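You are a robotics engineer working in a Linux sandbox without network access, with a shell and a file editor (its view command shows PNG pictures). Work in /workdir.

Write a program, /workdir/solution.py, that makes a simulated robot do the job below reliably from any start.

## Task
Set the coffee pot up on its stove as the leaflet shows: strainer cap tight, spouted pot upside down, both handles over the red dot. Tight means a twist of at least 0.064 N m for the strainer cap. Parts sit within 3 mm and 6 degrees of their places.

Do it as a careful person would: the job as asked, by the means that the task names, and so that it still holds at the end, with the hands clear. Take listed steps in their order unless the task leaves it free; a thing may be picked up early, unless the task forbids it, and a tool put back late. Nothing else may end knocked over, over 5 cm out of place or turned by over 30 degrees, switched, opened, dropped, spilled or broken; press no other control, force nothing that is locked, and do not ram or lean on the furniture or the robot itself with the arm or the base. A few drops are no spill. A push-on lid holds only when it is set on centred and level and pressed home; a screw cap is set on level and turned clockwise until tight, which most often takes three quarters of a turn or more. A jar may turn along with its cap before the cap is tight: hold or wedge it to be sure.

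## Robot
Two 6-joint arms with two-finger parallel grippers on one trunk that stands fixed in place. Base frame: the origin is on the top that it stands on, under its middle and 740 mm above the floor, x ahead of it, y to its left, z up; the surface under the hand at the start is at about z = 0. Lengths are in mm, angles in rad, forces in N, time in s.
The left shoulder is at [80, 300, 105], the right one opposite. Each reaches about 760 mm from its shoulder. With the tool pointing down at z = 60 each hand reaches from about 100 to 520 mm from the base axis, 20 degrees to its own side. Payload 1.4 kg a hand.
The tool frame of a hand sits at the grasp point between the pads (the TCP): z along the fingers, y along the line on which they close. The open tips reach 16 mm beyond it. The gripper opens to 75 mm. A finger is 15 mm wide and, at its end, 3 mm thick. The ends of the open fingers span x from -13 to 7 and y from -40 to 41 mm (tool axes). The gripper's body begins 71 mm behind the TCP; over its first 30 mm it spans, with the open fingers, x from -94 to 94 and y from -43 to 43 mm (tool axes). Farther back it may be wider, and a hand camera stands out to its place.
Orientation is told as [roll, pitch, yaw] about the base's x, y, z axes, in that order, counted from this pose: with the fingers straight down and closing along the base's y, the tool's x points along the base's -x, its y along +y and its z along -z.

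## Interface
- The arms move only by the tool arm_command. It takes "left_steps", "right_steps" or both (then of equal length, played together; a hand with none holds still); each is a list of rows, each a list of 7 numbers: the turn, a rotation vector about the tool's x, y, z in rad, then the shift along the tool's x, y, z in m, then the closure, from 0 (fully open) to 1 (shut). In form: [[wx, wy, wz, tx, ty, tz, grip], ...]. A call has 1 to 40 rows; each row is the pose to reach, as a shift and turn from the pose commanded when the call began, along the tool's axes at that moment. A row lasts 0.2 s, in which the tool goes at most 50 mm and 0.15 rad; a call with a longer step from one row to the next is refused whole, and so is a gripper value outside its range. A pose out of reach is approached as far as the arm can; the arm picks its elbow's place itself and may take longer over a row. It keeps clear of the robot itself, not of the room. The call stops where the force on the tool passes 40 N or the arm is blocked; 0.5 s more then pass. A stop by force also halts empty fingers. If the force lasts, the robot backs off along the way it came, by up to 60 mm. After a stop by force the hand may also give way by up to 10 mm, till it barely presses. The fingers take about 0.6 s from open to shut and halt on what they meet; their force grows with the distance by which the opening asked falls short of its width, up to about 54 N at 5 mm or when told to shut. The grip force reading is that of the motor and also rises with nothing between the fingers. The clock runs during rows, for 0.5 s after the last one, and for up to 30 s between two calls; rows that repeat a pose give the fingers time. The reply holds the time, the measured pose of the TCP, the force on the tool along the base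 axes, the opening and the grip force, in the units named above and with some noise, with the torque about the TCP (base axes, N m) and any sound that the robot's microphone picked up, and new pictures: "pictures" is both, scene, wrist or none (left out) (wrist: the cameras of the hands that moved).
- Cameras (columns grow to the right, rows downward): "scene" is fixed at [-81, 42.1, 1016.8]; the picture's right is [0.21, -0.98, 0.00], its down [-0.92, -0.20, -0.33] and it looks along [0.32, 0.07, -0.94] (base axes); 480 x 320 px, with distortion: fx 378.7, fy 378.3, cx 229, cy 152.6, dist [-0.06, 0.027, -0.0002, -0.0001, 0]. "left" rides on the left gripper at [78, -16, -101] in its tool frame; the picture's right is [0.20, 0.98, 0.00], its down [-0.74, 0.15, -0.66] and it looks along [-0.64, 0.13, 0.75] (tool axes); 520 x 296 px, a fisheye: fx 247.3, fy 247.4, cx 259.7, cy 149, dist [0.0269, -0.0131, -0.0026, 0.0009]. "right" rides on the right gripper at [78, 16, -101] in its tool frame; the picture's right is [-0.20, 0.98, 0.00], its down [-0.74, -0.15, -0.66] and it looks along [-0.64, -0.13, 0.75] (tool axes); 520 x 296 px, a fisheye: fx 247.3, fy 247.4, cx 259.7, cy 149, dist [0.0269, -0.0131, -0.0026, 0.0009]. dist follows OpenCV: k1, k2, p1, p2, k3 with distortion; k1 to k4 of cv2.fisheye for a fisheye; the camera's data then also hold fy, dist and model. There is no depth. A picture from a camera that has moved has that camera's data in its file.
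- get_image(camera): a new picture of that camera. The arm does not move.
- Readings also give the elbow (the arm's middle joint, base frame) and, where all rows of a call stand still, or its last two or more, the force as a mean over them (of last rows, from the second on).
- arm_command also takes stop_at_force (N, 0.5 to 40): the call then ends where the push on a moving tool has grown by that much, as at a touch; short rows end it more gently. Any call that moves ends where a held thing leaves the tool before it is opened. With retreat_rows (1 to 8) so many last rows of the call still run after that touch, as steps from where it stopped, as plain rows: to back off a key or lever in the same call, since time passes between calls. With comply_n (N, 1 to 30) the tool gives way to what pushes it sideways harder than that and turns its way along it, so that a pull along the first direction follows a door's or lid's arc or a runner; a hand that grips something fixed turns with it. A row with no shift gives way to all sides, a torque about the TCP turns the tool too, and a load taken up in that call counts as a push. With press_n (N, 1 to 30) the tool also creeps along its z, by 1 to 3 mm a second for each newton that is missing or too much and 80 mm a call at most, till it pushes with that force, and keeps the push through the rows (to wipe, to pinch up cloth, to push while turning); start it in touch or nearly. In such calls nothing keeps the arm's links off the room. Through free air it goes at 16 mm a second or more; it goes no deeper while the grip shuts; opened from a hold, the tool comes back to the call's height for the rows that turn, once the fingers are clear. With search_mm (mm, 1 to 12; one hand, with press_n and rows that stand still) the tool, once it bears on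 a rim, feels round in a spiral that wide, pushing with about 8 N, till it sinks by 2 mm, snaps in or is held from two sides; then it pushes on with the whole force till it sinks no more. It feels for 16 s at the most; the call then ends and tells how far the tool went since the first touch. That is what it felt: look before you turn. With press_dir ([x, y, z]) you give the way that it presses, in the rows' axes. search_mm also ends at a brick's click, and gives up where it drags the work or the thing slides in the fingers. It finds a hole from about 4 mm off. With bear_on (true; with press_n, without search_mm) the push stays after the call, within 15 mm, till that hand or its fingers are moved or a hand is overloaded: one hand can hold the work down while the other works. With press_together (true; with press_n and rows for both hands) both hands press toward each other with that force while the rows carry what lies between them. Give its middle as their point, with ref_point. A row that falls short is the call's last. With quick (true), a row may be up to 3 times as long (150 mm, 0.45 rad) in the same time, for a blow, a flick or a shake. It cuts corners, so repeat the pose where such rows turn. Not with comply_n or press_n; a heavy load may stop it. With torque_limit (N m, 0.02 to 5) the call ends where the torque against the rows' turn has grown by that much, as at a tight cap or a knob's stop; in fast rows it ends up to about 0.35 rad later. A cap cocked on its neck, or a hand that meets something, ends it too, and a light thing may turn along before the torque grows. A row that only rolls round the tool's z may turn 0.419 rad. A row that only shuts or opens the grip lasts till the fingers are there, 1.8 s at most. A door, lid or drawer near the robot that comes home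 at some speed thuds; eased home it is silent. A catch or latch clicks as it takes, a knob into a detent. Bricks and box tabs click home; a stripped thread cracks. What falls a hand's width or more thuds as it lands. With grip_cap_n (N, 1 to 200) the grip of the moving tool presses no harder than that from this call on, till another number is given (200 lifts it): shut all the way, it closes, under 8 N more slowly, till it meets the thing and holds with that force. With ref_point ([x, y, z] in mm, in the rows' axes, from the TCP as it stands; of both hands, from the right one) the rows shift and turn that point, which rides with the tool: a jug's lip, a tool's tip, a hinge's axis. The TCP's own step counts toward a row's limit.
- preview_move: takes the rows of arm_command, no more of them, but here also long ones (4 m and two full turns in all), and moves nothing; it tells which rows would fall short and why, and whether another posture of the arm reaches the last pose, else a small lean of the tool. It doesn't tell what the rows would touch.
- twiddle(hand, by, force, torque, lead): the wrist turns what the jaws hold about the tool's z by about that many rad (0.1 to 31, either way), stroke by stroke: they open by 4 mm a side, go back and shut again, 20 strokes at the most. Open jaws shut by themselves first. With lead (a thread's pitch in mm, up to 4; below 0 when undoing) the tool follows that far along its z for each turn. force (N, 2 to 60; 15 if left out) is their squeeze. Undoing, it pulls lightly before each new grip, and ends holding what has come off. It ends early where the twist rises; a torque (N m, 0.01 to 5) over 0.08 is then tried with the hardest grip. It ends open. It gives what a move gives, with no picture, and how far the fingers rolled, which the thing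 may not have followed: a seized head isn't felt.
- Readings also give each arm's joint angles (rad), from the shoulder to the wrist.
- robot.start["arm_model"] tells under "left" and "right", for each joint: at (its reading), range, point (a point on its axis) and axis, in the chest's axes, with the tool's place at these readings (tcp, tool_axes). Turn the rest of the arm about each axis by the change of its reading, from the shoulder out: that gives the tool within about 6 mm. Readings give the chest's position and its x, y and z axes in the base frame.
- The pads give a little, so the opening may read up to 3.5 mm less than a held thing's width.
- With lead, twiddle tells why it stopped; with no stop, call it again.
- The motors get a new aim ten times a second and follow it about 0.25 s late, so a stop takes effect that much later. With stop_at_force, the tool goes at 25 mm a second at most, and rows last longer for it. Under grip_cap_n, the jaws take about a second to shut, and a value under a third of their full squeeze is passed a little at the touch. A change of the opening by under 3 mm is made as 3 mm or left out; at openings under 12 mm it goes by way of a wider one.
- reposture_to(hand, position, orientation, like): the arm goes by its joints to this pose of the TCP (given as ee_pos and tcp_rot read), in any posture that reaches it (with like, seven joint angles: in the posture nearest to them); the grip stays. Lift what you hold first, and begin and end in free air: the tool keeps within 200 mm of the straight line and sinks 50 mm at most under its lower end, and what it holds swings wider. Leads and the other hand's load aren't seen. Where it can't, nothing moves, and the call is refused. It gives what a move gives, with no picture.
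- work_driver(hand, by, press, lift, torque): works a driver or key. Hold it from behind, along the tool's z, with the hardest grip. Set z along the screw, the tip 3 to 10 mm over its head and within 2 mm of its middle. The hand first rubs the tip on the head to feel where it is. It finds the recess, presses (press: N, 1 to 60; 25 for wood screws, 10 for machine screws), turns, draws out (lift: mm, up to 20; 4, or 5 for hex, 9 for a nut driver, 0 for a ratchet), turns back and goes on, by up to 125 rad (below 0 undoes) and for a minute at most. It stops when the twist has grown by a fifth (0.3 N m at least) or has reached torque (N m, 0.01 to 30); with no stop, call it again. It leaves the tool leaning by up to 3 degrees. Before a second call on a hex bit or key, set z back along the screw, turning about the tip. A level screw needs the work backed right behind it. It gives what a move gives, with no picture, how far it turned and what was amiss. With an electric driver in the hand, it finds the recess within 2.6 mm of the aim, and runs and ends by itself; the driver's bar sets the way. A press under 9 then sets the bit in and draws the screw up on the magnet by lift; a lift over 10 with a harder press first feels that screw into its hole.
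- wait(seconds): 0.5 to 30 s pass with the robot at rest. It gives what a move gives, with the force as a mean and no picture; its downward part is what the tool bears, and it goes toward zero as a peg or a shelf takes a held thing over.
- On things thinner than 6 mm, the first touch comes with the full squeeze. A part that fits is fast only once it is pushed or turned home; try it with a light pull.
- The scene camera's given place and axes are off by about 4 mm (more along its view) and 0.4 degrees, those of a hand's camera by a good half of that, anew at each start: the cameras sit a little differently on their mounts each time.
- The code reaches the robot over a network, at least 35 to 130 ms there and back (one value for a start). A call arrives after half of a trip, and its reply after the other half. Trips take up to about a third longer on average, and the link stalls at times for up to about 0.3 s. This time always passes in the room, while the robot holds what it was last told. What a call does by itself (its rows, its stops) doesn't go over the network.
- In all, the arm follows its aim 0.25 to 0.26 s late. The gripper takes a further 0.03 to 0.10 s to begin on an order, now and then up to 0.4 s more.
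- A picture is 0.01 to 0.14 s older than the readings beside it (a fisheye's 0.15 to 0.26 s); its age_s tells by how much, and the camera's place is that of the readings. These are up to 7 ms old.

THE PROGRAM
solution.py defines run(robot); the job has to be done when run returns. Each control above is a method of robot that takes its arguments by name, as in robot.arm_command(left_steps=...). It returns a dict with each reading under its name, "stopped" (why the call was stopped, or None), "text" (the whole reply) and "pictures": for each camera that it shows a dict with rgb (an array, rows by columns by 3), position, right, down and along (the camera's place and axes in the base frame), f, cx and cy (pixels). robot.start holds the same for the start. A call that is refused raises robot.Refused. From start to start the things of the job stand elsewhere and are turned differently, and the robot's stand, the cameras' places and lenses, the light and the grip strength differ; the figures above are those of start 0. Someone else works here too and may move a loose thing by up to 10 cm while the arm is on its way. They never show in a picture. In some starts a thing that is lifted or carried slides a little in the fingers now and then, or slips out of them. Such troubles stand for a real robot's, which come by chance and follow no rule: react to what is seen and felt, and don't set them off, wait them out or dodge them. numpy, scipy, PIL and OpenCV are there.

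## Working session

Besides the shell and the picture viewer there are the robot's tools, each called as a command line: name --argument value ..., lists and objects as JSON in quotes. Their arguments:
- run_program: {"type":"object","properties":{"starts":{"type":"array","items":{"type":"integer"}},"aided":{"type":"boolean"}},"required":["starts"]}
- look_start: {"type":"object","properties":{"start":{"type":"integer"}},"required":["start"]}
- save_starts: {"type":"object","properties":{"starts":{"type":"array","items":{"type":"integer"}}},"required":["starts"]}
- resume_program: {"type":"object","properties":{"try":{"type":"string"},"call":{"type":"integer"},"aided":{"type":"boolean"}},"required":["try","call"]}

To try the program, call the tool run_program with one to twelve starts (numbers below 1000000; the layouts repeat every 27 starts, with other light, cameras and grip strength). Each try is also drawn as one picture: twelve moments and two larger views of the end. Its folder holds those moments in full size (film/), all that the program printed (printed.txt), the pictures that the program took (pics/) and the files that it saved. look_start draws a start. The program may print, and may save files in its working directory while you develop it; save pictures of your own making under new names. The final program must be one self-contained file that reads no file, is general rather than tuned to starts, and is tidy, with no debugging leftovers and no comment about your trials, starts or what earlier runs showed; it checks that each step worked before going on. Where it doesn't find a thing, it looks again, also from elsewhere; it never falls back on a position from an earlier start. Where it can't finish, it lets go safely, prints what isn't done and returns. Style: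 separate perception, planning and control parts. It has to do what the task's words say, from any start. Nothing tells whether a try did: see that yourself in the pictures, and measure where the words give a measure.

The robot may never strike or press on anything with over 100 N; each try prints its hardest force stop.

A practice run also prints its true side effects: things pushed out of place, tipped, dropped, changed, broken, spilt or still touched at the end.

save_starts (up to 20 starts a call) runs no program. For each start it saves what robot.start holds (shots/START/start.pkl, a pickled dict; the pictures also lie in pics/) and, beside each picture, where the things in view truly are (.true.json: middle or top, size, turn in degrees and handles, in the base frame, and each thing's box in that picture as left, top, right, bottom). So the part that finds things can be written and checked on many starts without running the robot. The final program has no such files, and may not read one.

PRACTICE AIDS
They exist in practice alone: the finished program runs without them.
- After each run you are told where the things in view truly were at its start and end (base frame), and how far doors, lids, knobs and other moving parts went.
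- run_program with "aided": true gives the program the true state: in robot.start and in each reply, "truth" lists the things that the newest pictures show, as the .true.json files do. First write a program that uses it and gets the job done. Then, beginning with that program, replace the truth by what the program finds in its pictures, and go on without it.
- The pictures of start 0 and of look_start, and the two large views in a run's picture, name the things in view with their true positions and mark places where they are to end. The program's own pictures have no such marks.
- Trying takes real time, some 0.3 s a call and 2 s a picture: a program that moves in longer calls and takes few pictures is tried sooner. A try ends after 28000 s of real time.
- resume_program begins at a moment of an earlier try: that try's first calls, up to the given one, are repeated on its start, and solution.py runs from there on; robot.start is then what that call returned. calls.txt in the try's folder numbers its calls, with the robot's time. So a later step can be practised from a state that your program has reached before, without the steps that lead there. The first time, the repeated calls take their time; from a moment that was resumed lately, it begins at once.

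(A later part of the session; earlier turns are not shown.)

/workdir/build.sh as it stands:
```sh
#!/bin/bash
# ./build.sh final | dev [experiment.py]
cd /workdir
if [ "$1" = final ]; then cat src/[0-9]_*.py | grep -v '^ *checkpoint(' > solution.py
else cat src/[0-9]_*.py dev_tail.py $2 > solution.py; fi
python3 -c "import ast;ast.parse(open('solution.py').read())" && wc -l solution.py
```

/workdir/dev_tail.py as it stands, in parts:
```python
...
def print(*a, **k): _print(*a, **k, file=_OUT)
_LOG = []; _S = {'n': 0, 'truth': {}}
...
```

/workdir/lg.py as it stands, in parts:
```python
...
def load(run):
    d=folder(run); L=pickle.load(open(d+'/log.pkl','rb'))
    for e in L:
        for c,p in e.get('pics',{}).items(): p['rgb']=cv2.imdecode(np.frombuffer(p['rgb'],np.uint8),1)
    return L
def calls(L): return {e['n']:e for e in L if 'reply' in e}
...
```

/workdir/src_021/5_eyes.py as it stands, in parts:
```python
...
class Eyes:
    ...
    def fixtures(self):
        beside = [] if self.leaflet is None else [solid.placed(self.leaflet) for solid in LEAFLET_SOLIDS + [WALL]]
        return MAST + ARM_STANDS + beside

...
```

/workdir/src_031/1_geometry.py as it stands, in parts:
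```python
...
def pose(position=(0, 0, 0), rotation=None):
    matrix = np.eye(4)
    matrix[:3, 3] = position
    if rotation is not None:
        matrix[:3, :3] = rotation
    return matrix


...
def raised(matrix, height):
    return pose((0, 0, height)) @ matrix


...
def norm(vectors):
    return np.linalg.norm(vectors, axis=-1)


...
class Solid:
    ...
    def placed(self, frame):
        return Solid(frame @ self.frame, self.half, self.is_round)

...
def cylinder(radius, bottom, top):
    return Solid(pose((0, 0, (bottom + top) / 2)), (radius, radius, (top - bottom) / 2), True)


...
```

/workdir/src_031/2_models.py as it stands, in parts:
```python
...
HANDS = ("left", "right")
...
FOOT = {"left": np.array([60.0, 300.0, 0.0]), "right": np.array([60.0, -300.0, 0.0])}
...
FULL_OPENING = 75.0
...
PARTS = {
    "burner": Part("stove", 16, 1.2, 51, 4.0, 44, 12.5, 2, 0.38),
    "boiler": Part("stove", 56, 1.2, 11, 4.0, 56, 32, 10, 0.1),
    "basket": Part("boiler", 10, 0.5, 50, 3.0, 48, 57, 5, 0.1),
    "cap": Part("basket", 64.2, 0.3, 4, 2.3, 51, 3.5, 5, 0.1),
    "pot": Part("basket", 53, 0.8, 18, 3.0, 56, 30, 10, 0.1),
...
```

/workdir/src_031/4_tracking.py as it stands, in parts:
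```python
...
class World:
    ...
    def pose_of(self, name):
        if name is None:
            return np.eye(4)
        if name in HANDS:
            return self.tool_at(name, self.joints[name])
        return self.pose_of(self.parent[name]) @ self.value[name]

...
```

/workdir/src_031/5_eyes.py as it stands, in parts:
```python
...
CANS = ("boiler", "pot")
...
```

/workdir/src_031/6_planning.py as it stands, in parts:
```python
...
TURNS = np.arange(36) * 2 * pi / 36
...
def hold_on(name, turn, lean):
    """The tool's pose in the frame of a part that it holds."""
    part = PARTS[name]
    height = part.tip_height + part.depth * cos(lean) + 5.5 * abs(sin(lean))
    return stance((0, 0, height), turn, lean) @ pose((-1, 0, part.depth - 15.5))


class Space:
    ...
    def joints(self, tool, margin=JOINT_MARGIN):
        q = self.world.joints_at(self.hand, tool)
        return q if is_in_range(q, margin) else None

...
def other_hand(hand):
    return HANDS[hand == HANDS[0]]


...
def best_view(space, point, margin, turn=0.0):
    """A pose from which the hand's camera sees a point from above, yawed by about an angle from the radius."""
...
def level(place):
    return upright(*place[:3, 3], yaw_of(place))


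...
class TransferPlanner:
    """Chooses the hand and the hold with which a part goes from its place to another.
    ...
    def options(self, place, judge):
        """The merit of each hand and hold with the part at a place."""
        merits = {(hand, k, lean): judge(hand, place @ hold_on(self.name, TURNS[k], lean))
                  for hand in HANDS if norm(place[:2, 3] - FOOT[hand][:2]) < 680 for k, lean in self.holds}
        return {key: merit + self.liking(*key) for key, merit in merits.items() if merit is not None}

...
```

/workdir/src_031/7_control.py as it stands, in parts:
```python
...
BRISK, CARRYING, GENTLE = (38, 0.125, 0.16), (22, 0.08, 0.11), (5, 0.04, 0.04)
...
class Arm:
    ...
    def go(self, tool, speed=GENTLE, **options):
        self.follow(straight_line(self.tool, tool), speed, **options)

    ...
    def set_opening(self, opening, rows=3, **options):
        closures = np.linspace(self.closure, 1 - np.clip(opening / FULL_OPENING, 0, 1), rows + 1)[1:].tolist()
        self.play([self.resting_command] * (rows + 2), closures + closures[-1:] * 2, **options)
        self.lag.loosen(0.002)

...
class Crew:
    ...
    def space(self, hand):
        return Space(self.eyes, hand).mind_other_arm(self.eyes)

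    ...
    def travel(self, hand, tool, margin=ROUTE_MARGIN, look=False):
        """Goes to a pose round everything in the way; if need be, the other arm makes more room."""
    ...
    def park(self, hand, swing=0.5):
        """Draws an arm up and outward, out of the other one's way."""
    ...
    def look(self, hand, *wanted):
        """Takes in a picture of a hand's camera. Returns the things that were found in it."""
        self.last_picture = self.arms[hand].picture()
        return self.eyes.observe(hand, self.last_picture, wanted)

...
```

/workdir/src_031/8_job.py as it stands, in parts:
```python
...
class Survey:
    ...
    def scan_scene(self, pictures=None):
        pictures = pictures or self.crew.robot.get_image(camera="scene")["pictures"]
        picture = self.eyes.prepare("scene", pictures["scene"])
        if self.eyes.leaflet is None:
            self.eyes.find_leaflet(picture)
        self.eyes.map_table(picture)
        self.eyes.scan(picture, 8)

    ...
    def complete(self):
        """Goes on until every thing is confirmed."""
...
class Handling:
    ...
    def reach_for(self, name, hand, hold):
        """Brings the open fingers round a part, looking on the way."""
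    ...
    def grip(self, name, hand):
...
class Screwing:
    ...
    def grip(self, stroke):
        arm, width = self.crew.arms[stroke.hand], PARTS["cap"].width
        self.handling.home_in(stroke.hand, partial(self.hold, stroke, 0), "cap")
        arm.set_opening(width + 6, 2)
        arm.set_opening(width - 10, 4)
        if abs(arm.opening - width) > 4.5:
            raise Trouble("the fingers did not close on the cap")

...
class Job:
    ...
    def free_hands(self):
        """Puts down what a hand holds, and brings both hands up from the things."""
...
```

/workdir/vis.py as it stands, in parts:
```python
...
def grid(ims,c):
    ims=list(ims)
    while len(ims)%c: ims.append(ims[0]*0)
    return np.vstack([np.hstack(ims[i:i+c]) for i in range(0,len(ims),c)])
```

```bash
cd /workdir && python3 - <<'E'
from lg import *
L=load('32_28'); C=calls(L)
for t in C[67]['reply']['truth']: print(t)
E
cat src/4_tracking.py
```

```text
{'name': 'spirit stove', 'centre': [143.0, 92.0, 34.0], 'size': [153.0, 104.0, 67.0], 'yaw': 98.0, 'tilt': 0, 'foot_top_z': [0.0, 67.0]}
{'name': 'brass burner', 'centre': [145.0, 71.0, 28.0], 'size': [44.0, 44.0, 24.0], 'yaw': -42.0, 'tilt': 0, 'foot_top_z': [16.0, 40.0]}
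{'name': 'water boiler', 'centre': [140.0, 101.0, 86.0], 'size': [116.0, 56.0, 60.0], 'yaw': 101.0, 'tilt': 0, 'foot_top_z': [56.0, 116.0]}
{'name': 'coffee basket', 'centre': [121.0, 138.0, 44.0], 'size': [56.0, 56.0, 68.0], 'yaw': 138.0, 'tilt': 90, 'foot_top_z': [5.0, 83.0]}
{'name': 'spouted pot', 'centre': [171.0, -64.0, 30.0], 'size': [147.0, 56.0, 60.0], 'yaw': 165.0, 'tilt': 0, 'foot_top_z': [0.0, 60.0]}
{'name': 'strainer cap', 'centre': [442.0, 293.0, 6.0], 'size': [51.0, 51.0, 13.0], 'yaw': -19.0, 'tilt': 0, 'foot_top_z': [0.0, 13.0]}
{'name': 'leaflet', 'centre': [612.0, 154.0, 133.0], 'size': [420.0, 193.0, 265.0], 'yaw': -87.0, 'tilt': 0, 'foot_top_z': [0.0, 265.0]}
# ======================================================================================
# Perception: fitting a thing's edges in a close picture
# ======================================================================================

# pose: the thing in the camera's frame. information, pull: the normal equations of a twist
# from that pose. support: the share of the edges that was found. surprise: the squared
# distance from the guess, in standard deviations. slopes: how a twist moves the edge points.
Fit = namedtuple("Fit", "pose information pull support surprise slopes")

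# These edges show only against some backgrounds or from close by, so they count for no support.
FAINT = ("foot", "close")


class Outline:
    """The points on a thing's edges that can be seen from an eye, in the thing's frame."""

    def __init__(self, edges, eye, is_on_table):
        parts = []
        for group, edge in enumerate(edges):
            points, outward = edge.points, edge.outward
            if edge.side == "rod":
                outward = unit(np.cross(edge.tangent, eye - points)) * outward.sum(1)[:, None]
                points = points + outward
            view = unit(eye - points)
            facing = (view * unit(outward)).sum(1)
            is_seen = {"far": facing < -0.02, "near": facing > 0.05, "foot": (facing > 0.05) & (not is_on_table),
                       "close": norm(eye - points) < 170}.get(edge.side, facing < 2)
            is_seen &= (view[:, 2] > 0.1) | (edge.side == "rod")
            labels = np.tile([group, edge.channel, edge.look, edge.side in FAINT], (len(points), 1))
            points = points + edge.drift * facing[:, None] * outward
            parts.append(np.hstack([points, outward, edge.tangent, labels])[is_seen])
        self.rows = np.vstack(parts)

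    def keep(self, which):
        self.rows = self.rows[which]

    @property
    def points(self):
        return self.rows[:, :3]

    @property
    def groups(self):
        return self.rows[:, 9].astype(int)

    @property
    def is_faint(self):
        return self.rows[:, 12] > 0

    def is_grey_on_grey(self, picture, pixels, normals):
        """Which points of a metal rim have no warm colour on either side, and so cannot show."""
        sides = [sample(picture.channels[WARMTH], pixels + offset * normals) for offset in (-3, 3)]
        return (self.rows[:, 10] == WARMTH) & (np.maximum(*sides) < 28)

    def trace(self, picture, in_camera):
        """The points' pixels, their normals, and how a twist moves them along these."""
        points = carry(in_camera, self.points)
        pixels = picture.pixels(points)
        slopes = np.stack([picture.pixels(points + 0.1 * axis) - pixels for axis in in_camera[:3, :3].T], -1) * 10
        along = unit(np.einsum("nij,nj->ni", slopes, self.rows[:, 6:9]))
        normals = along[:, ::-1] * (1, -1)
        normals *= np.sign(np.einsum("ni,nij,nj->n", normals, slopes, self.rows[:, 3:6]))[:, None]
        shifts = np.einsum("ni,nij->nj", normals, slopes)
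        return pixels, normals, np.hstack([shifts, np.cross(self.points, shifts)])

    def steps(self, picture, pixels, normals, reach):
        """Offsets along the normals, and at each the step in the picture that the edge should make."""
        offsets = np.arange(-reach - 3, reach + 3.1, 0.5)
        spots = (pixels[:, None, None] + offsets[:, None, None] * normals[:, None, None]
                 + np.array([[-1], [0], [1]]) * (normals[:, ::-1] * (1, -1))[:, None, None])
        profiles = np.array([sample(channel, spots).mean(-1) for channel in picture.channels[:BLUE]])
        slopes = 2 * gaussian_filter1d(profiles, 1.4, order=1)
        own, looks = (self.rows[:, 10].astype(int), np.arange(len(spots))), self.rows[:, 11:12]
        change = np.hypot(slopes[BRIGHTNESS], 0.7 * slopes[WARMTH])
        before = np.pad(maximum_filter1d(change, 11), ((0, 0), (11, 0)))[:, :-11]
        steps = np.select([looks == DARK_LINE, looks == END_OF_SMOOTH],
                          [6 * gaussian_filter1d(profiles[own], 1.8, order=2), (change - 2) * ramp(before, 7, 3.5)],
                          looks * slopes[own])
        return offsets[6:-6], (steps * (sample(picture.usable, spots[:, :, 1]) > 0.99))[:, 6:-6]


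def best_twist(offsets, steps, slopes, spread):
    """Searches, by ever closer random draws, for the twist that lays the most points on edges."""
    random = np.random.default_rng(0)
    merit = np.clip(steps / 9, 0, 1)
    root = np.linalg.cholesky(spread + 1e-10 * np.eye(6))
    slopes = slopes @ root
    draws = np.vstack([np.zeros(6), 1.3 * random.normal(size=(2500, 6))])
    for blur in (3, 2, 1.5, 1, 0.5):
        cells = np.round((slopes @ draws.T - offsets[0]) * 2).astype(int).clip(-1, len(offsets))
        table = np.pad(gaussian_filter1d(merit, blur, axis=1), ((0, 0), (0, 1)))
        scores = np.take_along_axis(table, cells, 1).sum(0) - 0.25 * (draws ** 2).sum(1)
        best = draws[np.argsort(-scores)[:25]]
        jitter = random.multivariate_normal(np.zeros(6), 0.4 * np.cov(best.T) + 1e-4 * np.eye(6), 500)
        draws = np.vstack([best, np.repeat(best, 20, 0) + jitter])
    return root @ draws[0]


def nearest_edges(offsets, steps):
    """For each point the offset of the best step near it, and whether there is one."""
    rows = np.arange(len(steps))
    inner = steps[:, 1:-1]
    is_peak = (inner >= steps[:, :-2]) & (inner > steps[:, 2:]) & (inner > 3.5)
    peak = np.argmax(is_peak * inner * np.exp(-0.5 * (offsets[1:-1] / 1.2) ** 2), 1)
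    before, top, after = (steps[rows, peak + k] for k in range(3))
    fine = 0.25 * (before - after) / np.minimum(before - 2 * top + after, -1e-6)
    return np.where(is_peak[rows, peak], offsets[peak + 1] + fine, 9.0), is_peak[rows, peak]


def edge_biases(groups, normals):
    """How far, in pixels, each edge as a whole may seem grown, shifted or flattened."""
    x, y = normals.T
    shapes = np.column_stack([0.25 * np.ones_like(x), 0.15 * normals, 0.2 * (x * x - y * y), 0.4 * x * y])
    return np.hstack([shapes * (groups == group)[:, None] for group in np.unique(groups)] + [0.1 * normals])


def fit_edges(picture, outline, guess, spread):
    """Fits an outline, from a guess of its pose in the camera with a covariance."""
    pixels, normals, slopes = outline.trace(picture, guess)
    doubt = np.sqrt(np.einsum("ni,ij,nj->n", slopes, spread, slopes).max())
    fitted = guess
    if doubt > 0.5:
        reach = int(min(3.5 * doubt + 2, 20))
        fitted = guess @ from_twist(best_twist(*outline.steps(picture, pixels, normals, reach), slopes, spread))
    for tolerance in (1.5, 1.0, 0.6, 0.45, 0.45):
        pixels, normals, slopes = outline.trace(picture, fitted)
        misses, is_found = nearest_edges(*outline.steps(picture, pixels, normals, 3))
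        weights = is_found / (1 + (misses / tolerance) ** 2) / 0.6 ** 2
        columns = np.hstack([slopes, edge_biases(outline.groups, normals)])
        normal = (columns.T * weights) @ np.column_stack([columns, misses])
        side = np.linalg.solve(normal[6:, 6:-1] + np.eye(len(normal) - 6), normal[6:])
        reduced = normal[:6] - normal[:6, 6:-1] @ side
        information, pull = reduced[:, :6], reduced[:, -1]
        moved = to_twist(inverse(guess) @ fitted)
        twist = np.linalg.solve(np.eye(6) + spread @ information, spread @ pull - moved)
        fitted, pull = fitted @ from_twist(twist), pull - information @ twist
    moved = to_twist(inverse(guess) @ fitted)
    surprise = moved @ np.linalg.solve(spread + 1e-10 * np.eye(6), moved)
    is_shown = (sample(picture.usable, pixels) > 0.99) & ~outline.is_faint
    is_met = is_shown & (np.abs(misses) < 0.8)
    is_due = is_met | (is_shown & ~outline.is_grey_on_grey(picture, pixels, normals))
    support = is_met.sum() / max(is_due.sum(), 0.45 * is_shown.sum(), 10)
    return Fit(fitted, information, pull, support, surprise, slopes[is_shown])


def pixels_between(fit, other):
    """How far apart two fits of a thing lay the greater part of its edges."""
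    return np.percentile(np.abs(fit.slopes @ to_twist(inverse(fit.pose) @ other.pose)), 80)


# ======================================================================================
# Perception: the estimate of where everything truly is
# ======================================================================================

def spread_of(across, up, tilt, yaw):
    return np.array([across, across, up, tilt, tilt, yaw])


JOINT_PLAY = np.array([0.002, 0.002, 0.002, 0.004, 0.004, 0.004])
ARM_ERRORS = {
    "base": spread_of(15, 6, 0.015, 0.012), "camera": np.array([2, 2, 2, 0.004, 0.004, 0.004]),
    "offset": np.array([0.03, 0.03, 0.03, 0.05, 0.05, 0.05]), "play": JOINT_PLAY,
    "gain": np.full(6, 0.003), "sag": np.array([0, 0.004, 0.004, 0.01, 0.01, 0.01])}


def gravity_torques(tool, points, axes):
    """Roughly what the arm's own weight puts on each joint, in N m."""
    centres = np.array([(points[1] + points[2]) / 2, (points[2] + points[3]) / 2, points[3], points[4],
                        0.6 * points[5] + 0.4 * tool[:3, 3]])
    weights = np.array([0.01, 0.009, 0.004, 0.004, 0.008])
    beyond = np.triu(np.ones((6, 5)), -1) * weights
    levers = beyond @ centres - beyond.sum(1)[:, None] * points
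    return levers[:, 0] * axes[:, 1] - levers[:, 1] * axes[:, 0]


class World:
    """A Kalman filter over the arms' errors and the things' poses.

    Each thing is kept in the frame of its parent: the table (None), a hand or another thing.
    """

    def __init__(self):
        names = [(hand, kind) for hand in HANDS for kind in ARM_ERRORS] + list(THINGS)
        self.slot = {name: slice(6 * k, 6 * k + 6) for k, name in enumerate(names)}
        self.covariance = np.zeros((6 * len(names), 6 * len(names)))
        self.joints, self.parent, self.value = {}, {}, {}
        for hand, kind in names[:-len(THINGS)]:
            self.value[hand, kind] = np.zeros(6)
            self.loosen((hand, kind), ARM_ERRORS[kind])
        for hand in HANDS:
            self.parent[hand, "base"], self.value[hand, "base"] = None, pose(FOOT[hand])
            self.parent[hand, "camera"], self.value[hand, "camera"] = hand, CAMERA_IN_TOOL[hand]
        for hand in HANDS:
            # Straight ahead of its foot an arm reads its position within a few millimetres.
            ahead = pose(FOOT[hand] + (300, 0, 90), DOWN)
            self.joints[hand] = joints_for(hand, ahead)
            self.correct(hand, None, ahead, np.diag([1, 1, 1, 0, 0, 0]) / 3 ** 2)

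    # --- reading the estimate

    def things(self):
        return [name for name in THINGS if name in self.parent]

    def held_by(self, hand):
        return next((name for name in self.things() if self.parent[name] == hand), None)

    def with_riders(self, name):
        """A thing and all that it carries."""
        return [name] + [rider for other in self.things() if self.parent[other] == name
                         for rider in self.with_riders(other)]

    def joint_terms(self, hand, q):
        return {"offset": 1.0, "play": 1.0, "gain": q - (0, 0.3, 1.3, 1.2, pi / 2, 0),
                "sag": gravity_torques(*arm_chain(hand, q))}

    def joint_error(self, hand, q):
        return sum(term * self.value[hand, kind] for kind, term in self.joint_terms(hand, q).items())

    def tool_at(self, hand, q):
        """The true pose of the tool at these joint readings."""
        return self.value[hand, "base"] @ pose(-FOOT[hand]) @ tool_pose(hand, q + self.joint_error(hand, q))

    def joints_at(self, hand, tool):
        """The joint readings at which the tool truly has this pose; None beyond reach."""
        true = joints_for(hand, pose(FOOT[hand]) @ inverse(self.value[hand, "base"]) @ tool)
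        if true is None:
            return None
        return true - self.joint_error(hand, true - self.value[hand, "offset"])

    def pose_of(self, name):
        if name is None:
            return np.eye(4)
        if name in HANDS:
            return self.tool_at(name, self.joints[name])
        return self.pose_of(self.parent[name]) @ self.value[name]

    def slopes_of(self, name):
        """How the errors of the estimate twist a frame, in its own axes."""
        if name is None:
            return np.zeros((6, len(self.covariance)))
        if name in HANDS:
            q = self.joints[name]
            true = q + self.joint_error(name, q)
            tool = tool_pose(name, true)
            slopes = adjoint(inverse(tool) @ pose(FOOT[name])) @ self.slopes_of((name, "base"))
            by_joint = np.kron(np.eye(2), tool[:3, :3].T) @ jacobian(name, true)
            for kind, term in self.joint_terms(name, q).items():
                slopes[:, self.slot[name, kind]] = by_joint * term
            return slopes
        slopes = adjoint(inverse(self.value[name])) @ self.slopes_of(self.parent[name])
        slopes[:, self.slot[name]] += np.eye(6)
        return slopes

    def relative(self, name, seen_from):
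        """The pose of one frame in another, with its slopes."""
        between = inverse(self.pose_of(seen_from)) @ self.pose_of(name)
        return between, self.slopes_of(name) - adjoint(inverse(between)) @ self.slopes_of(seen_from)

    def doubt(self, name, seen_from):
        slopes = self.relative(name, seen_from)[1]
        return slopes @ self.covariance @ slopes.T

    # --- changing it

    def slack(self, name, spread):
        """The covariance of a small move. A held thing makes it along and about the tool's axes."""
        is_held = name in THINGS and self.parent[name] in HANDS
        change = adjoint(inverse(self.value[name])) if is_held else np.eye(6)
        return change * np.square(spread) @ change.T

    def loosen(self, name, spread):
        self.covariance[self.slot[name], self.slot[name]] += self.slack(name, spread)

    def put(self, name, parent, local, spread):
        """Forgets what was known of a thing's pose and starts anew."""
        self.parent[name], self.value[name] = parent, local
        self.covariance[self.slot[name]] = self.covariance[:, self.slot[name]] = 0
        self.loosen(name, spread)

    def hand_over(self, name, parent):
        """From now on the thing moves with another parent."""
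        local, slopes = self.relative(name, parent)
        change = np.eye(len(self.covariance))
        change[self.slot[name]] = slopes
        self.covariance = change @ self.covariance @ change.T
        self.parent[name], self.value[name] = parent, local

    def rest(self, name, height, play):
        """Takes in that a part stands level on its parent, at a height and about on its axis."""
        seated = upright(z=height, yaw=yaw_of(self.value[name]))
        self.correct(name, self.parent[name], seated, np.diag(spread_of(play, 0.25, 0.003, np.inf) ** -2))

    def move_joints(self, hand, q):
        """Takes in new readings. The play in a joint is renewed as it turns."""
        kept = np.exp(-np.abs(q - self.joints[hand]) / 0.15)
        slot = self.slot[hand, "play"]
        self.joints[hand] = q
        self.value[hand, "play"] = self.value[hand, "play"] * kept
        self.covariance[slot] *= kept[:, None]
        self.covariance[:, slot] *= kept
        self.loosen((hand, "play"), JOINT_PLAY * np.sqrt(1 - kept ** 2))

    def correct(self, name, seen_from, measured, information, pull=np.zeros(6)):
        """Takes in a measurement of one frame's pose in another."""
        total = np.zeros(len(self.covariance))
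        for _ in range(3):
            between, slopes = self.relative(name, seen_from)
            miss = to_twist(inverse(between) @ measured) + slopes @ total
            shared = self.covariance @ slopes.T
            gain = shared @ np.linalg.inv(np.eye(6) + information @ slopes @ shared)
            change = gain @ (information @ miss + pull) - total
            total += change
            for key, value in self.value.items():
                step = change[self.slot[key]]
                self.value[key] = value @ from_twist(step) if value.ndim == 2 else value + step
        self.covariance -= gain @ information @ shared.T
        self.covariance = (self.covariance + self.covariance.T) / 2
```

```bash
cd /workdir && cat src/1_geometry.py; cat ed.py; cat lib.py | head -30
```

```text
"""Sets a flip coffee pot up on its spirit stove.

The order is the leaflet's: burner into the ring, boiler onto the posts, basket into the
boiler, strainer cap screwed tight, spouted pot upside down on top, handles over the dot.

Parts of the file: geometry, models, perception, planning, control, the job.
Lengths are in mm, angles in rad, forces in N. Poses are 4 x 4 matrices.
"""
import itertools
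from collections import Counter, namedtuple
from functools import partial
from math import acos, asin, atan2, cos, hypot, pi, radians, sin

import cv2
import numpy as np
from scipy.ndimage import gaussian_filter1d, maximum_filter1d
from scipy.spatial.transform import Rotation


class Trouble(Exception):
    """A step could not be done."""


class Missing(Trouble):
    """A thing is not seen where it should be."""

    def __init__(self, name):
        super().__init__(f"the {name} is not where it was")
        self.name = name


# ======================================================================================
# Geometry
# ======================================================================================

def rot_x(a):
    return np.array([[1, 0, 0], [0, cos(a), -sin(a)], [0, sin(a), cos(a)]])


def rot_y(a):
    return np.array([[cos(a), 0, sin(a)], [0, 1, 0], [-sin(a), 0, cos(a)]])


def rot_z(a):
    return np.array([[cos(a), -sin(a), 0], [sin(a), cos(a), 0], [0, 0, 1]])


def pose(position=(0, 0, 0), rotation=None):
    matrix = np.eye(4)
    matrix[:3, 3] = position
    if rotation is not None:
        matrix[:3, :3] = rotation
    return matrix


def upright(x=0.0, y=0.0, z=0.0, yaw=0.0):
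    return pose((x, y, z), rot_z(yaw))


def raised(matrix, height):
    return pose((0, 0, height)) @ matrix


def inverse(matrix):
    return pose(-matrix[:3, :3].T @ matrix[:3, 3], matrix[:3, :3].T)


def carry(matrix, points):
    return np.asarray(points, float) @ matrix[:3, :3].T + matrix[:3, 3]


def from_twist(twist):
    """The pose of a shift and a rotation vector."""
    return pose(twist[:3], cv2.Rodrigues(np.array(twist[3:], float))[0])


def to_twist(matrix):
    return np.concatenate([matrix[:3, 3], cv2.Rodrigues(matrix[:3, :3].copy())[0].ravel()])


def adjoint(matrix):
    """Takes small twists from a frame to the frame that it is given in."""
    result = np.kron(np.eye(2), matrix[:3, :3])
    result[:3, 3:] = np.cross(matrix[:3, 3], matrix[:3, :3].T).T
    return result


def yaw_of(matrix):
    return atan2(matrix[1, 0] - matrix[0, 1], matrix[0, 0] + matrix[1, 1])


def tilt_of(matrix):
    return acos(min(1.0, matrix[2, 2]))


def wrap(angle):
    return (angle + pi) % (2 * pi) - pi


def norm(vectors):
    return np.linalg.norm(vectors, axis=-1)


def unit(vectors):
    return vectors / (norm(vectors)[..., None] + 1e-12)


def ring(radius, z, count, x=0.0):
    angles = np.arange(count) * 2 * pi / count
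    return np.column_stack([x + radius * np.cos(angles), radius * np.sin(angles), np.full(count, z)])


def lattice(xs, ys, zs):
    return np.array(list(itertools.product(xs, ys, zs)), float)


class Solid:
    """A box, or an upright cylinder, with its middle and half sizes."""

    def __init__(self, frame, half, is_round):
        self.frame, self.half, self.is_round = frame, np.array(half, float), is_round

    def placed(self, frame):
        return Solid(frame @ self.frame, self.half, self.is_round)

    def local(self, points):
        return (points - self.frame[:3, 3]) @ self.frame[:3, :3]

    def hides(self, points, eye, grow):
        """Which points the solid, grown on all sides, hides from the eye."""
        start = self.local(points)
        way = self.local(eye) - start + 1e-9
        half = self.half + grow
        low, high = (-half - start) / way, (half - start) / way
        enter, leave = np.minimum(low, high).max(-1), np.maximum(low, high).min(-1)
        if self.is_round:
            a = (way[:, :2] ** 2).sum(1)
            b = (way[:, :2] * start[:, :2]).sum(1)
            root = np.sqrt(np.maximum(b * b - a * ((start[:, :2] ** 2).sum(1) - half[0] ** 2), 0))
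            enter, leave = np.maximum(enter, (-b - root) / a), np.minimum(leave, (-b + root) / a)
        return (enter < leave) & (leave > 0) & (enter < 1)

    def outline(self):
        """Points along the edges."""
        x, y, z = self.half
        if self.is_round:
            return carry(self.frame, np.vstack([ring(x, h, 12) for h in (-z, 0, z)]))
        return carry(self.frame, lattice((-x, 0, x), (-y, y), (-z, z)))


class SolidSet:
    """Many solids, for quick distances."""

    def __init__(self, solids):
        self.frames = np.array([solid.frame for solid in solids])
        self.halves = np.array([solid.half for solid in solids])
        self.is_round = np.array([solid.is_round for solid in solids])

    def distances(self, points):
        """From each solid (rows) to each point (columns); below zero inside."""
        local = np.abs((points - self.frames[:, None, :3, 3]) @ self.frames[:, :3, :3])
        local[self.is_round, :, 0] = norm(local[self.is_round, :, :2])
        local[self.is_round, :, 1] = 0
        beyond = local - self.halves[:, None]
        return norm(np.maximum(beyond, 0)) + np.minimum(beyond.max(-1), 0)


def cylinder(radius, bottom, top):
    return Solid(pose((0, 0, (bottom + top) / 2)), (radius, radius, (top - bottom) / 2), True)


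def box(low, high):
    low, high = np.array(low, float), np.array(high, float)
    return Solid(pose((low + high) / 2), (high - low) / 2, False)


def sub(p,a,b,n=1):
    s=open(p).read(); assert s.count(a)>=1,(p,a); open(p,'w').write(s.replace(a,b) if n==0 else s.replace(a,b,n))
def between(p,a,b,new):
    s=open(p).read(); i=s.index(a); j=s.index(b,i) if b else len(s); open(p,'w').write(s[:i]+new+s[j:])
G,M,P,T,EY,PL,C,J=['/workdir/src/'+n+'.py' for n in '1_geometry 2_models 3_perception 4_tracking 5_eyes 6_planning 7_control 8_job'.split()]
import glob as _g
exec(compile(''.join(open(f).read() for f in sorted(_g.glob('/workdir/src/[0-9]_*.py'))),'src','exec'))
import pickle, json
np.set_printoptions(precision=2,suppress=True,linewidth=170)
from dv import shot, tpose
from vis import grid
```

```bash
cd /workdir && cat > e10.py <<'E'
def experiment(robot):
    job=Job(robot); crew,world,eyes=job.crew,job.world,job.eyes
    rnd=np.random.default_rng(int(abs(robot.start['left_ee_pos'][0])*10))
    job.survey.scan_scene(robot.start['pictures']); job.survey.complete()
    for name in rnd.permutation(list(PARTS)):
      name=str(name)
      try:
        p=TransferPlanner(eyes,name,0,FULL_OPENING); picks=p.options(level(world.pose_of(name)),p.in_the_open)
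        if not picks: continue
        hand,k,lean=max(picks,key=picks.get); arm=crew.arms[hand]
        crew.park(other_hand(hand))
        job.handling.reach_for(name,hand,hold_on(name,TURNS[k],lean)); job.handling.grip(name,hand)
        p0=world.pose_of(name)[:3,3]
        for h in np.arange(rnd.uniform(50,140),20,-10):
            if crew.space(hand).joints(raised(arm.tool,h)) is not None: break
        arm.go(raised(arm.tool,h),CARRYING)
        arm.set_opening(75,2)
        del world.parent[name]; eyes.confirmed.discard(name)
        crew.park(hand); r=robot.get_image(camera='scene')
        t=[t for t in r['truth'] if name in t['name']]
        if not t:
            for hd in HANDS: crew.park(hd,1.2)
            r=robot.get_image(camera='scene'); t=[t for t in r['truth'] if name in t['name']]
        if not t: _print(name,'h%.0f'%h,'LOST',end='; '); continue
        t=t[0]; c=np.array(t['centre'])
        _print(name,'h%.0f d%.0f z%.0f tilt %d'%(h,norm(c[:2]-p0[:2]),c[2],t['tilt']),end='; ')
        _LOG.append({'n':_S['n'],'call':'dropped','name':name,'h':h,'truth':t})
        if c[2]<0: continue
        eyes.fixtures.append(cylinder(75 if name in CANS else 35,0,c[2]+30).placed(pose((c[0],c[1],0))))
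        if t['tilt']>20:
            hand=min(HANDS,key=lambda hd:norm(c-FOOT[hd])); crew.park(other_hand(hand))
            for turn in (0,1.2,-1.2):
                tool=best_view(crew.space(hand),c,15,turn)
                if tool is not None:
                    crew.travel(hand,tool,15,look=True); crew.look(hand); _LOG.append({'n':_S['n'],'call':'fallen view','name':name,'truth':t})
      except Trouble as x:
        _print(name,'trouble',x,end='; ')
        try: job.free_hands()
        except Trouble: break
E
./build.sh dev e10.py
```

```text
2494 solution.py
```

run_program --starts '[0,2,3,4,5,6,7,9,10,11,12,13]' --aided true

```text
start 0: the program ran to its end; ended at 221 s after 83 calls; force stops 0; side effects: none; picture: runs/036_start0/film.png
truly, at the start (base frame, mm): spirit stove middle [192.0, 37.0, 34.0], turned -153.0 degrees; brass burner middle [121.0, -139.0, 12.0], turned -110.0 degrees; water boiler middle [306.0, 482.0, 30.0], turned 114.0 degrees; coffee basket middle [293.0, 298.0, 34.0], turned 109.0 degrees; spouted pot middle [334.0, -28.0, 30.0], turned 87.0 degrees; strainer cap middle [400.0, 223.0, 6.0], turned 168.0 degrees; leaflet middle [624.0, 47.0, 133.0], turned -81.0 degrees
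truly, at the end (base frame, mm): spirit stove middle [192.0, 37.0, 34.0], turned -153.0 degrees; brass burner middle [116.0, -110.0, 12.0], turned -111.0 degrees; water boiler middle [233.0, 500.0, 21.0], turned -159.0 degrees; coffee basket middle [94.0, 466.0, 28.0], turned 52.0 degrees; spouted pot middle [333.0, -27.0, 30.0], turned 87.0 degrees; strainer cap middle [392.0, 223.0, 6.0], turned 169.0 degrees
cap h93 d8 z6 tilt 0; pot h105 d18 z30 tilt 0; burner h67 d30 z12 tilt 0; basket h118 d266 z28 tilt 89; boiler h96 d124 z21 tilt 90; END ['the burner in its ring'] 0 troubles

start 2: the program ran to its end; ended at 192 s after 76 calls; force stops 1, the hardest at 40 N; side effects: none; picture: runs/036_start2/film.png
truly, at the start (base frame, mm): spirit stove middle [200.0, -3.0, 34.0], turned -29.0 degrees; brass burner middle [382.0, 7.0, 12.0], turned 130.0 degrees; water boiler middle [265.0, 200.0, 30.0], turned 175.0 degrees; coffee basket middle [434.0, 244.0, 34.0], turned -159.0 degrees; spouted pot middle [361.0, -299.0, 30.0], turned -157.0 degrees; strainer cap middle [309.0, 412.0, 6.0], turned -91.0 degrees; leaflet middle [606.0, 40.0, 133.0], turned -89.0 degrees
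truly, at the end (base frame, mm): spirit stove middle [200.0, -3.0, 34.0], turned -29.0 degrees; brass burner middle [385.0, 4.0, 12.0], turned 130.0 degrees; water boiler middle [262.0, 203.0, 30.0], turned 172.0 degrees; coffee basket middle [351.0, 317.0, 34.0], turned -155.0 degrees; spouted pot middle [382.0, -350.0, 25.0], turned -158.0 degrees; strainer cap middle [288.0, 405.0, 6.0], turned -91.0 degrees
boiler h104 d34 z30 tilt 0; cap h75 d25 z6 tilt 0; basket trouble the left arm was stopped: stopped in row 4 (left hand): the force on the tool passed its limit at 40 N (the readings are from after the stop); the commanded pose is now the measured one; pot h109 d55 z25 tilt 90; burner h97 d4 z12 tilt 0; END ['the burner in its ring'] 1 troubles

start 3: the program ran to its end; ended at 187 s after 70 calls; force stops 0; side effects: none; picture: runs/036_start3/film.png
truly, at the start (base frame, mm): spirit stove middle [357.0, 209.0, 34.0], turned -119.0 degrees; brass burner middle [321.0, -8.0, 12.0], turned -66.0 degrees; water boiler middle [120.0, 145.0, 30.0], turned -69.0 degrees; coffee basket middle [196.0, 342.0, 34.0], turned -144.0 degrees; spouted pot middle [262.0, -189.0, 30.0], turned -119.0 degrees; strainer cap middle [346.0, 411.0, 6.0], turned 28.0 degrees; leaflet middle [569.0, 206.0, 133.0], turned -88.0 degrees
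truly, at the end (base frame, mm): spirit stove middle [360.0, 144.0, 34.0], turned -131.0 degrees; brass burner middle [310.0, 14.0, 12.0], turned -64.0 degrees; water boiler middle [133.0, 66.0, 24.0], turned -32.0 degrees; coffee basket middle [196.0, 343.0, 34.0], turned -139.0 degrees; spouted pot middle [255.0, -190.0, 30.0], turned -114.0 degrees; strainer cap middle [363.0, 414.0, 6.0], turned 28.0 degrees; leaflet middle [569.0, 206.0, 133.0], turned -88.0 degrees
cap h53 d14 z6 tilt 0; burner h58 d23 z12 tilt 0; boiler h96 d113 z24 tilt 32; pot h128 d20 z30 tilt 0; basket h71 d3 z34 tilt 0; END ['the burner in its ring'] 0 troubles

start 4: the program ran to its end; ended at 172 s after 68 calls; force stops 0; side effects: none; picture: runs/036_start4/film.png
truly, at the start (base frame, mm): spirit stove middle [101.0, -118.0, 34.0], turned 176.0 degrees; brass burner middle [319.0, -102.0, 12.0], turned -10.0 degrees; water boiler middle [272.0, 188.0, 30.0], turned -138.0 degrees; coffee basket middle [501.0, 218.0, 34.0], turned 147.0 degrees; spouted pot middle [340.0, -229.0, 30.0], turned 65.0 degrees; strainer cap middle [305.0, 307.0, 6.0], turned -69.0 degrees; leaflet middle [531.0, -104.0, 133.0], turned -89.0 degrees
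truly, at the end (base frame, mm): spirit stove middle [101.0, -118.0, 34.0], turned 176.0 degrees; brass burner middle [319.0, -102.0, 12.0], turned -10.0 degrees; water boiler middle [267.0, 184.0, 30.0], turned -151.0 degrees; coffee basket middle [502.0, 217.0, 34.0], turned 152.0 degrees; spouted pot middle [329.0, -236.0, 30.0], turned 66.0 degrees; strainer cap middle [305.0, 307.0, 6.0], turned -69.0 degrees; leaflet middle [531.0, -104.0, 133.0], turned -89.0 degrees
burner h96 d3 z12 tilt 0; cap h106 d6 z6 tilt 0; boiler h94 d41 z30 tilt 0; basket h109 d4 z34 tilt 0; pot h57 d10 z30 tilt 0; END ['the burner in its ring'] 0 troubles

start 5: the program ran to its end; ended at 184 s after 71 calls; force stops 0; side effects: none; picture: runs/036_start5/film.png
truly, at the start (base frame, mm): spirit stove middle [194.0, 89.0, 34.0], turned -9.0 degrees; brass burner middle [384.0, 0.0, 12.0], turned 99.0 degrees; water boiler middle [281.0, 234.0, 30.0], turned -68.0 degrees; coffee basket middle [339.0, 73.0, 34.0], turned -171.0 degrees; spouted pot middle [372.0, -147.0, 30.0], turned 119.0 degrees; strainer cap middle [231.0, 357.0, 6.0], turned -48.0 degrees; leaflet middle [574.0, 61.0, 133.0], turned -98.0 degrees
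truly, at the end (base frame, mm): spirit stove middle [234.0, 178.0, 34.0], turned -9.0 degrees; brass burner middle [359.0, 18.0, 12.0], turned 97.0 degrees; water boiler middle [276.0, 258.0, 30.0], turned -62.0 degrees; coffee basket middle [249.0, 94.0, 40.0], turned -104.0 degrees; spouted pot middle [371.0, -148.0, 30.0], turned 119.0 degrees; strainer cap middle [232.0, 355.0, 6.0], turned -48.0 degrees; leaflet middle [574.0, 61.0, 133.0], turned -98.0 degrees
boiler trouble the left arm was stopped: stopped in row 6 (left hand): the held thing left the tool; the commanded pose is now the measured one; burner h82 d32 z12 tilt 0; cap h78 d1 z6 tilt 0; pot h115 d15 z30 tilt 0; basket h118 d93 z40 tilt 155; END ['the burner in its ring'] 1 troubles

start 6: the program ran to its end; ended at 195 s after 74 calls; force stops 0; side effects: none; picture: runs/036_start6/film.png
truly, at the start (base frame, mm): spirit stove middle [297.0, -1.0, 34.0], turned 4.0 degrees; brass burner middle [408.0, 98.0, 12.0], turned -101.0 degrees; water boiler middle [212.0, 214.0, 30.0], turned -153.0 degrees; coffee basket middle [234.0, 458.0, 34.0], turned 75.0 degrees; spouted pot middle [233.0, -237.0, 30.0], turned -99.0 degrees; strainer cap middle [445.0, 399.0, 6.0], turned -71.0 degrees; leaflet middle [621.0, 114.0, 133.0], turned -80.0 degrees
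truly, at the end (base frame, mm): spirit stove middle [297.0, -1.0, 34.0], turned 4.0 degrees; brass burner middle [370.0, 127.0, 12.0], turned -101.0 degrees; water boiler middle [199.0, 194.0, 24.0], turned -113.0 degrees; coffee basket middle [159.0, 368.0, 27.0], turned 7.0 degrees; spouted pot middle [225.0, -234.0, 30.0], turned -101.0 degrees; strainer cap middle [447.0, 389.0, 6.0], turned -78.0 degrees
burner h106 d52 z12 tilt 0; cap h106 d9 z6 tilt 0; boiler h94 d55 z24 tilt 32; basket h109 d119 z27 tilt 87; pot h57 d17 z30 tilt 0; END ['the burner in its ring'] 0 troubles

start 7: the program ran to its end; ended at 212 s after 78 calls; force stops 0; side effects: none; picture: runs/036_start7/film.png
truly, at the start (base frame, mm): spirit stove middle [161.0, -1.0, 34.0], turned 145.0 degrees; brass burner middle [447.0, -306.0, 12.0], turned 169.0 degrees; water boiler middle [380.0, 316.0, 30.0], turned 169.0 degrees; coffee basket middle [133.0, 174.0, 34.0], turned 4.0 degrees; spouted pot middle [288.0, -233.0, 30.0], turned 130.0 degrees; strainer cap middle [218.0, 179.0, 6.0], turned -104.0 degrees; leaflet middle [522.0, 24.0, 133.0], turned -98.0 degrees
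truly, at the end (base frame, mm): spirit stove middle [161.0, -1.0, 34.0], turned 145.0 degrees; brass burner middle [384.0, -302.0, 12.0], turned 169.0 degrees; water boiler middle [355.0, 251.0, 21.0], turned 148.0 degrees; coffee basket middle [8.0, 94.0, 27.0], turned -136.0 degrees; spouted pot middle [287.0, -233.0, 30.0], turned 129.0 degrees; strainer cap middle [217.0, 182.0, 6.0], turned -104.0 degrees
burner h113 d64 z12 tilt 0; basket h75 d153 z27 tilt 87; boiler h60 d85 z21 tilt 90; cap h69 d4 z6 tilt 0; pot h71 d15 z30 tilt 0; END ['the burner in its ring'] 0 troubles

start 9: the program ran to its end; ended at 203 s after 77 calls; force stops 0; side effects: none; picture: runs/036_start9/film.png
truly, at the start (base frame, mm): spirit stove middle [143.0, -84.0, 34.0], turned -72.0 degrees; brass burner middle [396.0, -275.0, 12.0], turned -75.0 degrees; water boiler middle [163.0, 190.0, 30.0], turned -72.0 degrees; coffee basket middle [362.0, -53.0, 34.0], turned -172.0 degrees; spouted pot middle [487.0, -420.0, 30.0], turned -171.0 degrees; strainer cap middle [398.0, 202.0, 6.0], turned 11.0 degrees; leaflet middle [585.0, -95.0, 133.0], turned -97.0 degrees
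truly, at the end (base frame, mm): spirit stove middle [143.0, -84.0, 34.0], turned -72.0 degrees; brass burner middle [367.0, -278.0, 12.0], turned -76.0 degrees; water boiler middle [159.0, 156.0, 30.0], turned -62.0 degrees; coffee basket middle [369.0, -55.0, 27.0], turned -119.0 degrees; spouted pot middle [488.0, -419.0, 30.0], turned -171.0 degrees; strainer cap middle [398.0, 201.0, 6.0], turned 11.0 degrees
cap h138 d3 z6 tilt 0; basket h95 d7 z27 tilt 87; pot h95 d16 z30 tilt 0; burner h60 d30 z12 tilt 0; boiler h63 d63 z30 tilt 0; END ['the burner in its ring'] 0 troubles

start 10: the program ran to its end; ended at 186 s after 76 calls; force stops 0; side effects: none; picture: runs/036_start10/film.png
truly, at the start (base frame, mm): spirit stove middle [315.0, -429.0, 34.0], turned -23.0 degrees; brass burner middle [537.0, -215.0, 12.0], turned -165.0 degrees; water boiler middle [148.0, 42.0, 30.0], turned 132.0 degrees; coffee basket middle [360.0, -67.0, 34.0], turned 119.0 degrees; spouted pot middle [625.0, -410.0, 30.0], turned 23.0 degrees; strainer cap middle [203.0, -215.0, 6.0], turned 176.0 degrees
truly, at the end (base frame, mm): spirit stove middle [315.0, -429.0, 34.0], turned -23.0 degrees; brass burner middle [539.0, -214.0, 12.0], turned -165.0 degrees; water boiler middle [135.0, 48.0, 24.0], turned 120.0 degrees; coffee basket middle [213.0, -80.0, 34.0], turned 71.0 degrees; spouted pot middle [604.0, -400.0, 30.0], turned 0.0 degrees; strainer cap middle [202.0, -216.0, 6.0], turned 176.0 degrees
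cap h79 d4 z6 tilt 0; basket h89 d150 z34 tilt 180; burner h91 d2 z12 tilt 0; pot h45 d19 z30 tilt 0; boiler trouble the left arm was stopped: stopped in row 8 (left hand): the held thing left the tool; the commanded pose is now the measured one; END ['the burner in its ring'] 1 troubles

start 11: the program ran to its end; ended at 173 s after 68 calls; force stops 0; side effects: none; picture: runs/036_start11/film.png
truly, at the start (base frame, mm): spirit stove middle [179.0, 45.0, 34.0], turned 148.0 degrees; brass burner middle [227.0, -91.0, 12.0], turned -51.0 degrees; water boiler middle [256.0, 218.0, 30.0], turned 90.0 degrees; coffee basket middle [345.0, 398.0, 34.0], turned -175.0 degrees; spouted pot middle [397.0, -134.0, 30.0], turned -7.0 degrees; strainer cap middle [349.0, 98.0, 6.0], turned -3.0 degrees; leaflet middle [601.0, 28.0, 133.0], turned -90.0 degrees
truly, at the end (base frame, mm): spirit stove middle [179.0, 45.0, 34.0], turned 148.0 degrees; brass burner middle [242.0, -84.0, 12.0], turned -53.0 degrees; water boiler middle [262.0, 206.0, 30.0], turned 72.0 degrees; coffee basket middle [342.0, 397.0, 34.0], turned -171.0 degrees; spouted pot middle [394.0, -139.0, 30.0], turned -7.0 degrees; leaflet middle [601.0, 28.0, 133.0], turned -90.0 degrees
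boiler trouble the left arm was stopped: stopped in row 6 (left hand): the held thing left the tool; the commanded pose is now the measured one; basket h55 d10 z34 tilt 0; cap h94 d6 z6 tilt 0; pot h71 d10 z30 tilt 0; burner trouble the left arm was stopped: stopped in row 8 (left hand): the held thing left the tool; the commanded pose is now the measured one; END ['the burner in its ring'] 2 troubles

start 12: the program ran to its end; ended at 176 s after 65 calls; force stops 0; side effects: none; picture: runs/036_start12/film.png
truly, at the start (base frame, mm): spirit stove middle [163.0, 63.0, 34.0], turned 154.0 degrees; brass burner middle [337.0, -97.0, 12.0], turned -64.0 degrees; water boiler middle [368.0, 142.0, 30.0], turned -55.0 degrees; coffee basket middle [178.0, 202.0, 34.0], turned -18.0 degrees; spouted pot middle [206.0, -178.0, 30.0], turned 90.0 degrees; strainer cap middle [325.0, 323.0, 6.0], turned 2.0 degrees; leaflet middle [609.0, 115.0, 133.0], turned -87.0 degrees
truly, at the end (base frame, mm): spirit stove middle [163.0, 63.0, 34.0], turned 154.0 degrees; brass burner middle [333.0, -85.0, 12.0], turned -64.0 degrees; water boiler middle [368.0, 142.0, 30.0], turned -55.0 degrees; coffee basket middle [286.0, 128.0, 34.0], turned 122.0 degrees; spouted pot middle [204.0, -179.0, 30.0], turned 89.0 degrees; strainer cap middle [325.0, 324.0, 6.0], turned 2.0 degrees
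basket h104 d128 z34 tilt 180; cap h111 d3 z6 tilt 0; burner h95 d12 z12 tilt 0; pot h102 d15 z30 tilt 0; END ['the burner in its ring'] 0 troubles

start 13: the program ran to its end; ended at 197 s after 75 calls; force stops 0; side effects: pot burner was dropped, not set down; pot jug was dropped, not set down; picture: runs/036_start13/film.png
truly, at the start (base frame, mm): spirit stove middle [311.0, 189.0, 34.0], turned 75.0 degrees; brass burner middle [379.0, 50.0, 12.0], turned -51.0 degrees; water boiler middle [129.0, 467.0, 30.0], turned 166.0 degrees; coffee basket middle [277.0, 350.0, 34.0], turned 89.0 degrees; spouted pot middle [283.0, -92.0, 30.0], turned 47.0 degrees; strainer cap middle [7.0, 172.0, 6.0], turned -43.0 degrees; leaflet middle [573.0, 175.0, 133.0], turned -88.0 degrees
truly, at the end (base frame, mm): spirit stove middle [311.0, 189.0, 34.0], turned 75.0 degrees; brass burner middle [355.0, 79.0, 12.0], turned -51.0 degrees; water boiler middle [125.0, 467.0, 30.0], turned 168.0 degrees; coffee basket middle [357.0, 392.0, 34.0], turned 87.0 degrees; spouted pot middle [283.0, -92.0, 30.0], turned 47.0 degrees; strainer cap middle [140.0, 121.0, 6.0], turned -22.0 degrees; leaflet middle [573.0, 175.0, 133.0], turned -88.0 degrees
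basket trouble the basket has been moved; pot h133 d13 z30 tilt 0; burner h134 d38 z12 tilt 0; cap trouble the right arm was stopped: out of reach; boiler h72 d33 z30 tilt 0; END ['the burner in its ring'] 2 troubles
```

```bash
cd /workdir
python3 - <<'E'
from lg import *
import pickle
out=[]
for d in sorted(glob.glob('runs/036_*')):
    run='36_'+d.split('start')[1]; L=load(run); C=calls(L)
    for e in L:
        if e['call']=='fallen view': out.append((run,e['n'],e['name'],e['truth']['tilt'],list(C[e['n']]['pics'].values())[0]['rgb']))
def sheet(sel,f):
    ims=[]
    for run,n,name,tilt,im in sel:
        im=im[:230,100:420,::-1].copy(); cv2.putText(im,f'{run} {n} t{tilt}',(5,15),0,.5,(255,0,255),1); ims.append(im)
    cv2.imwrite(f,grid(ims,6))
sheet([o for o in out if o[2]=='basket'],'v/a.png'); sheet([o for o in out if o[2]!='basket'],'v/b.png')
E
```

```text
(no output)
```

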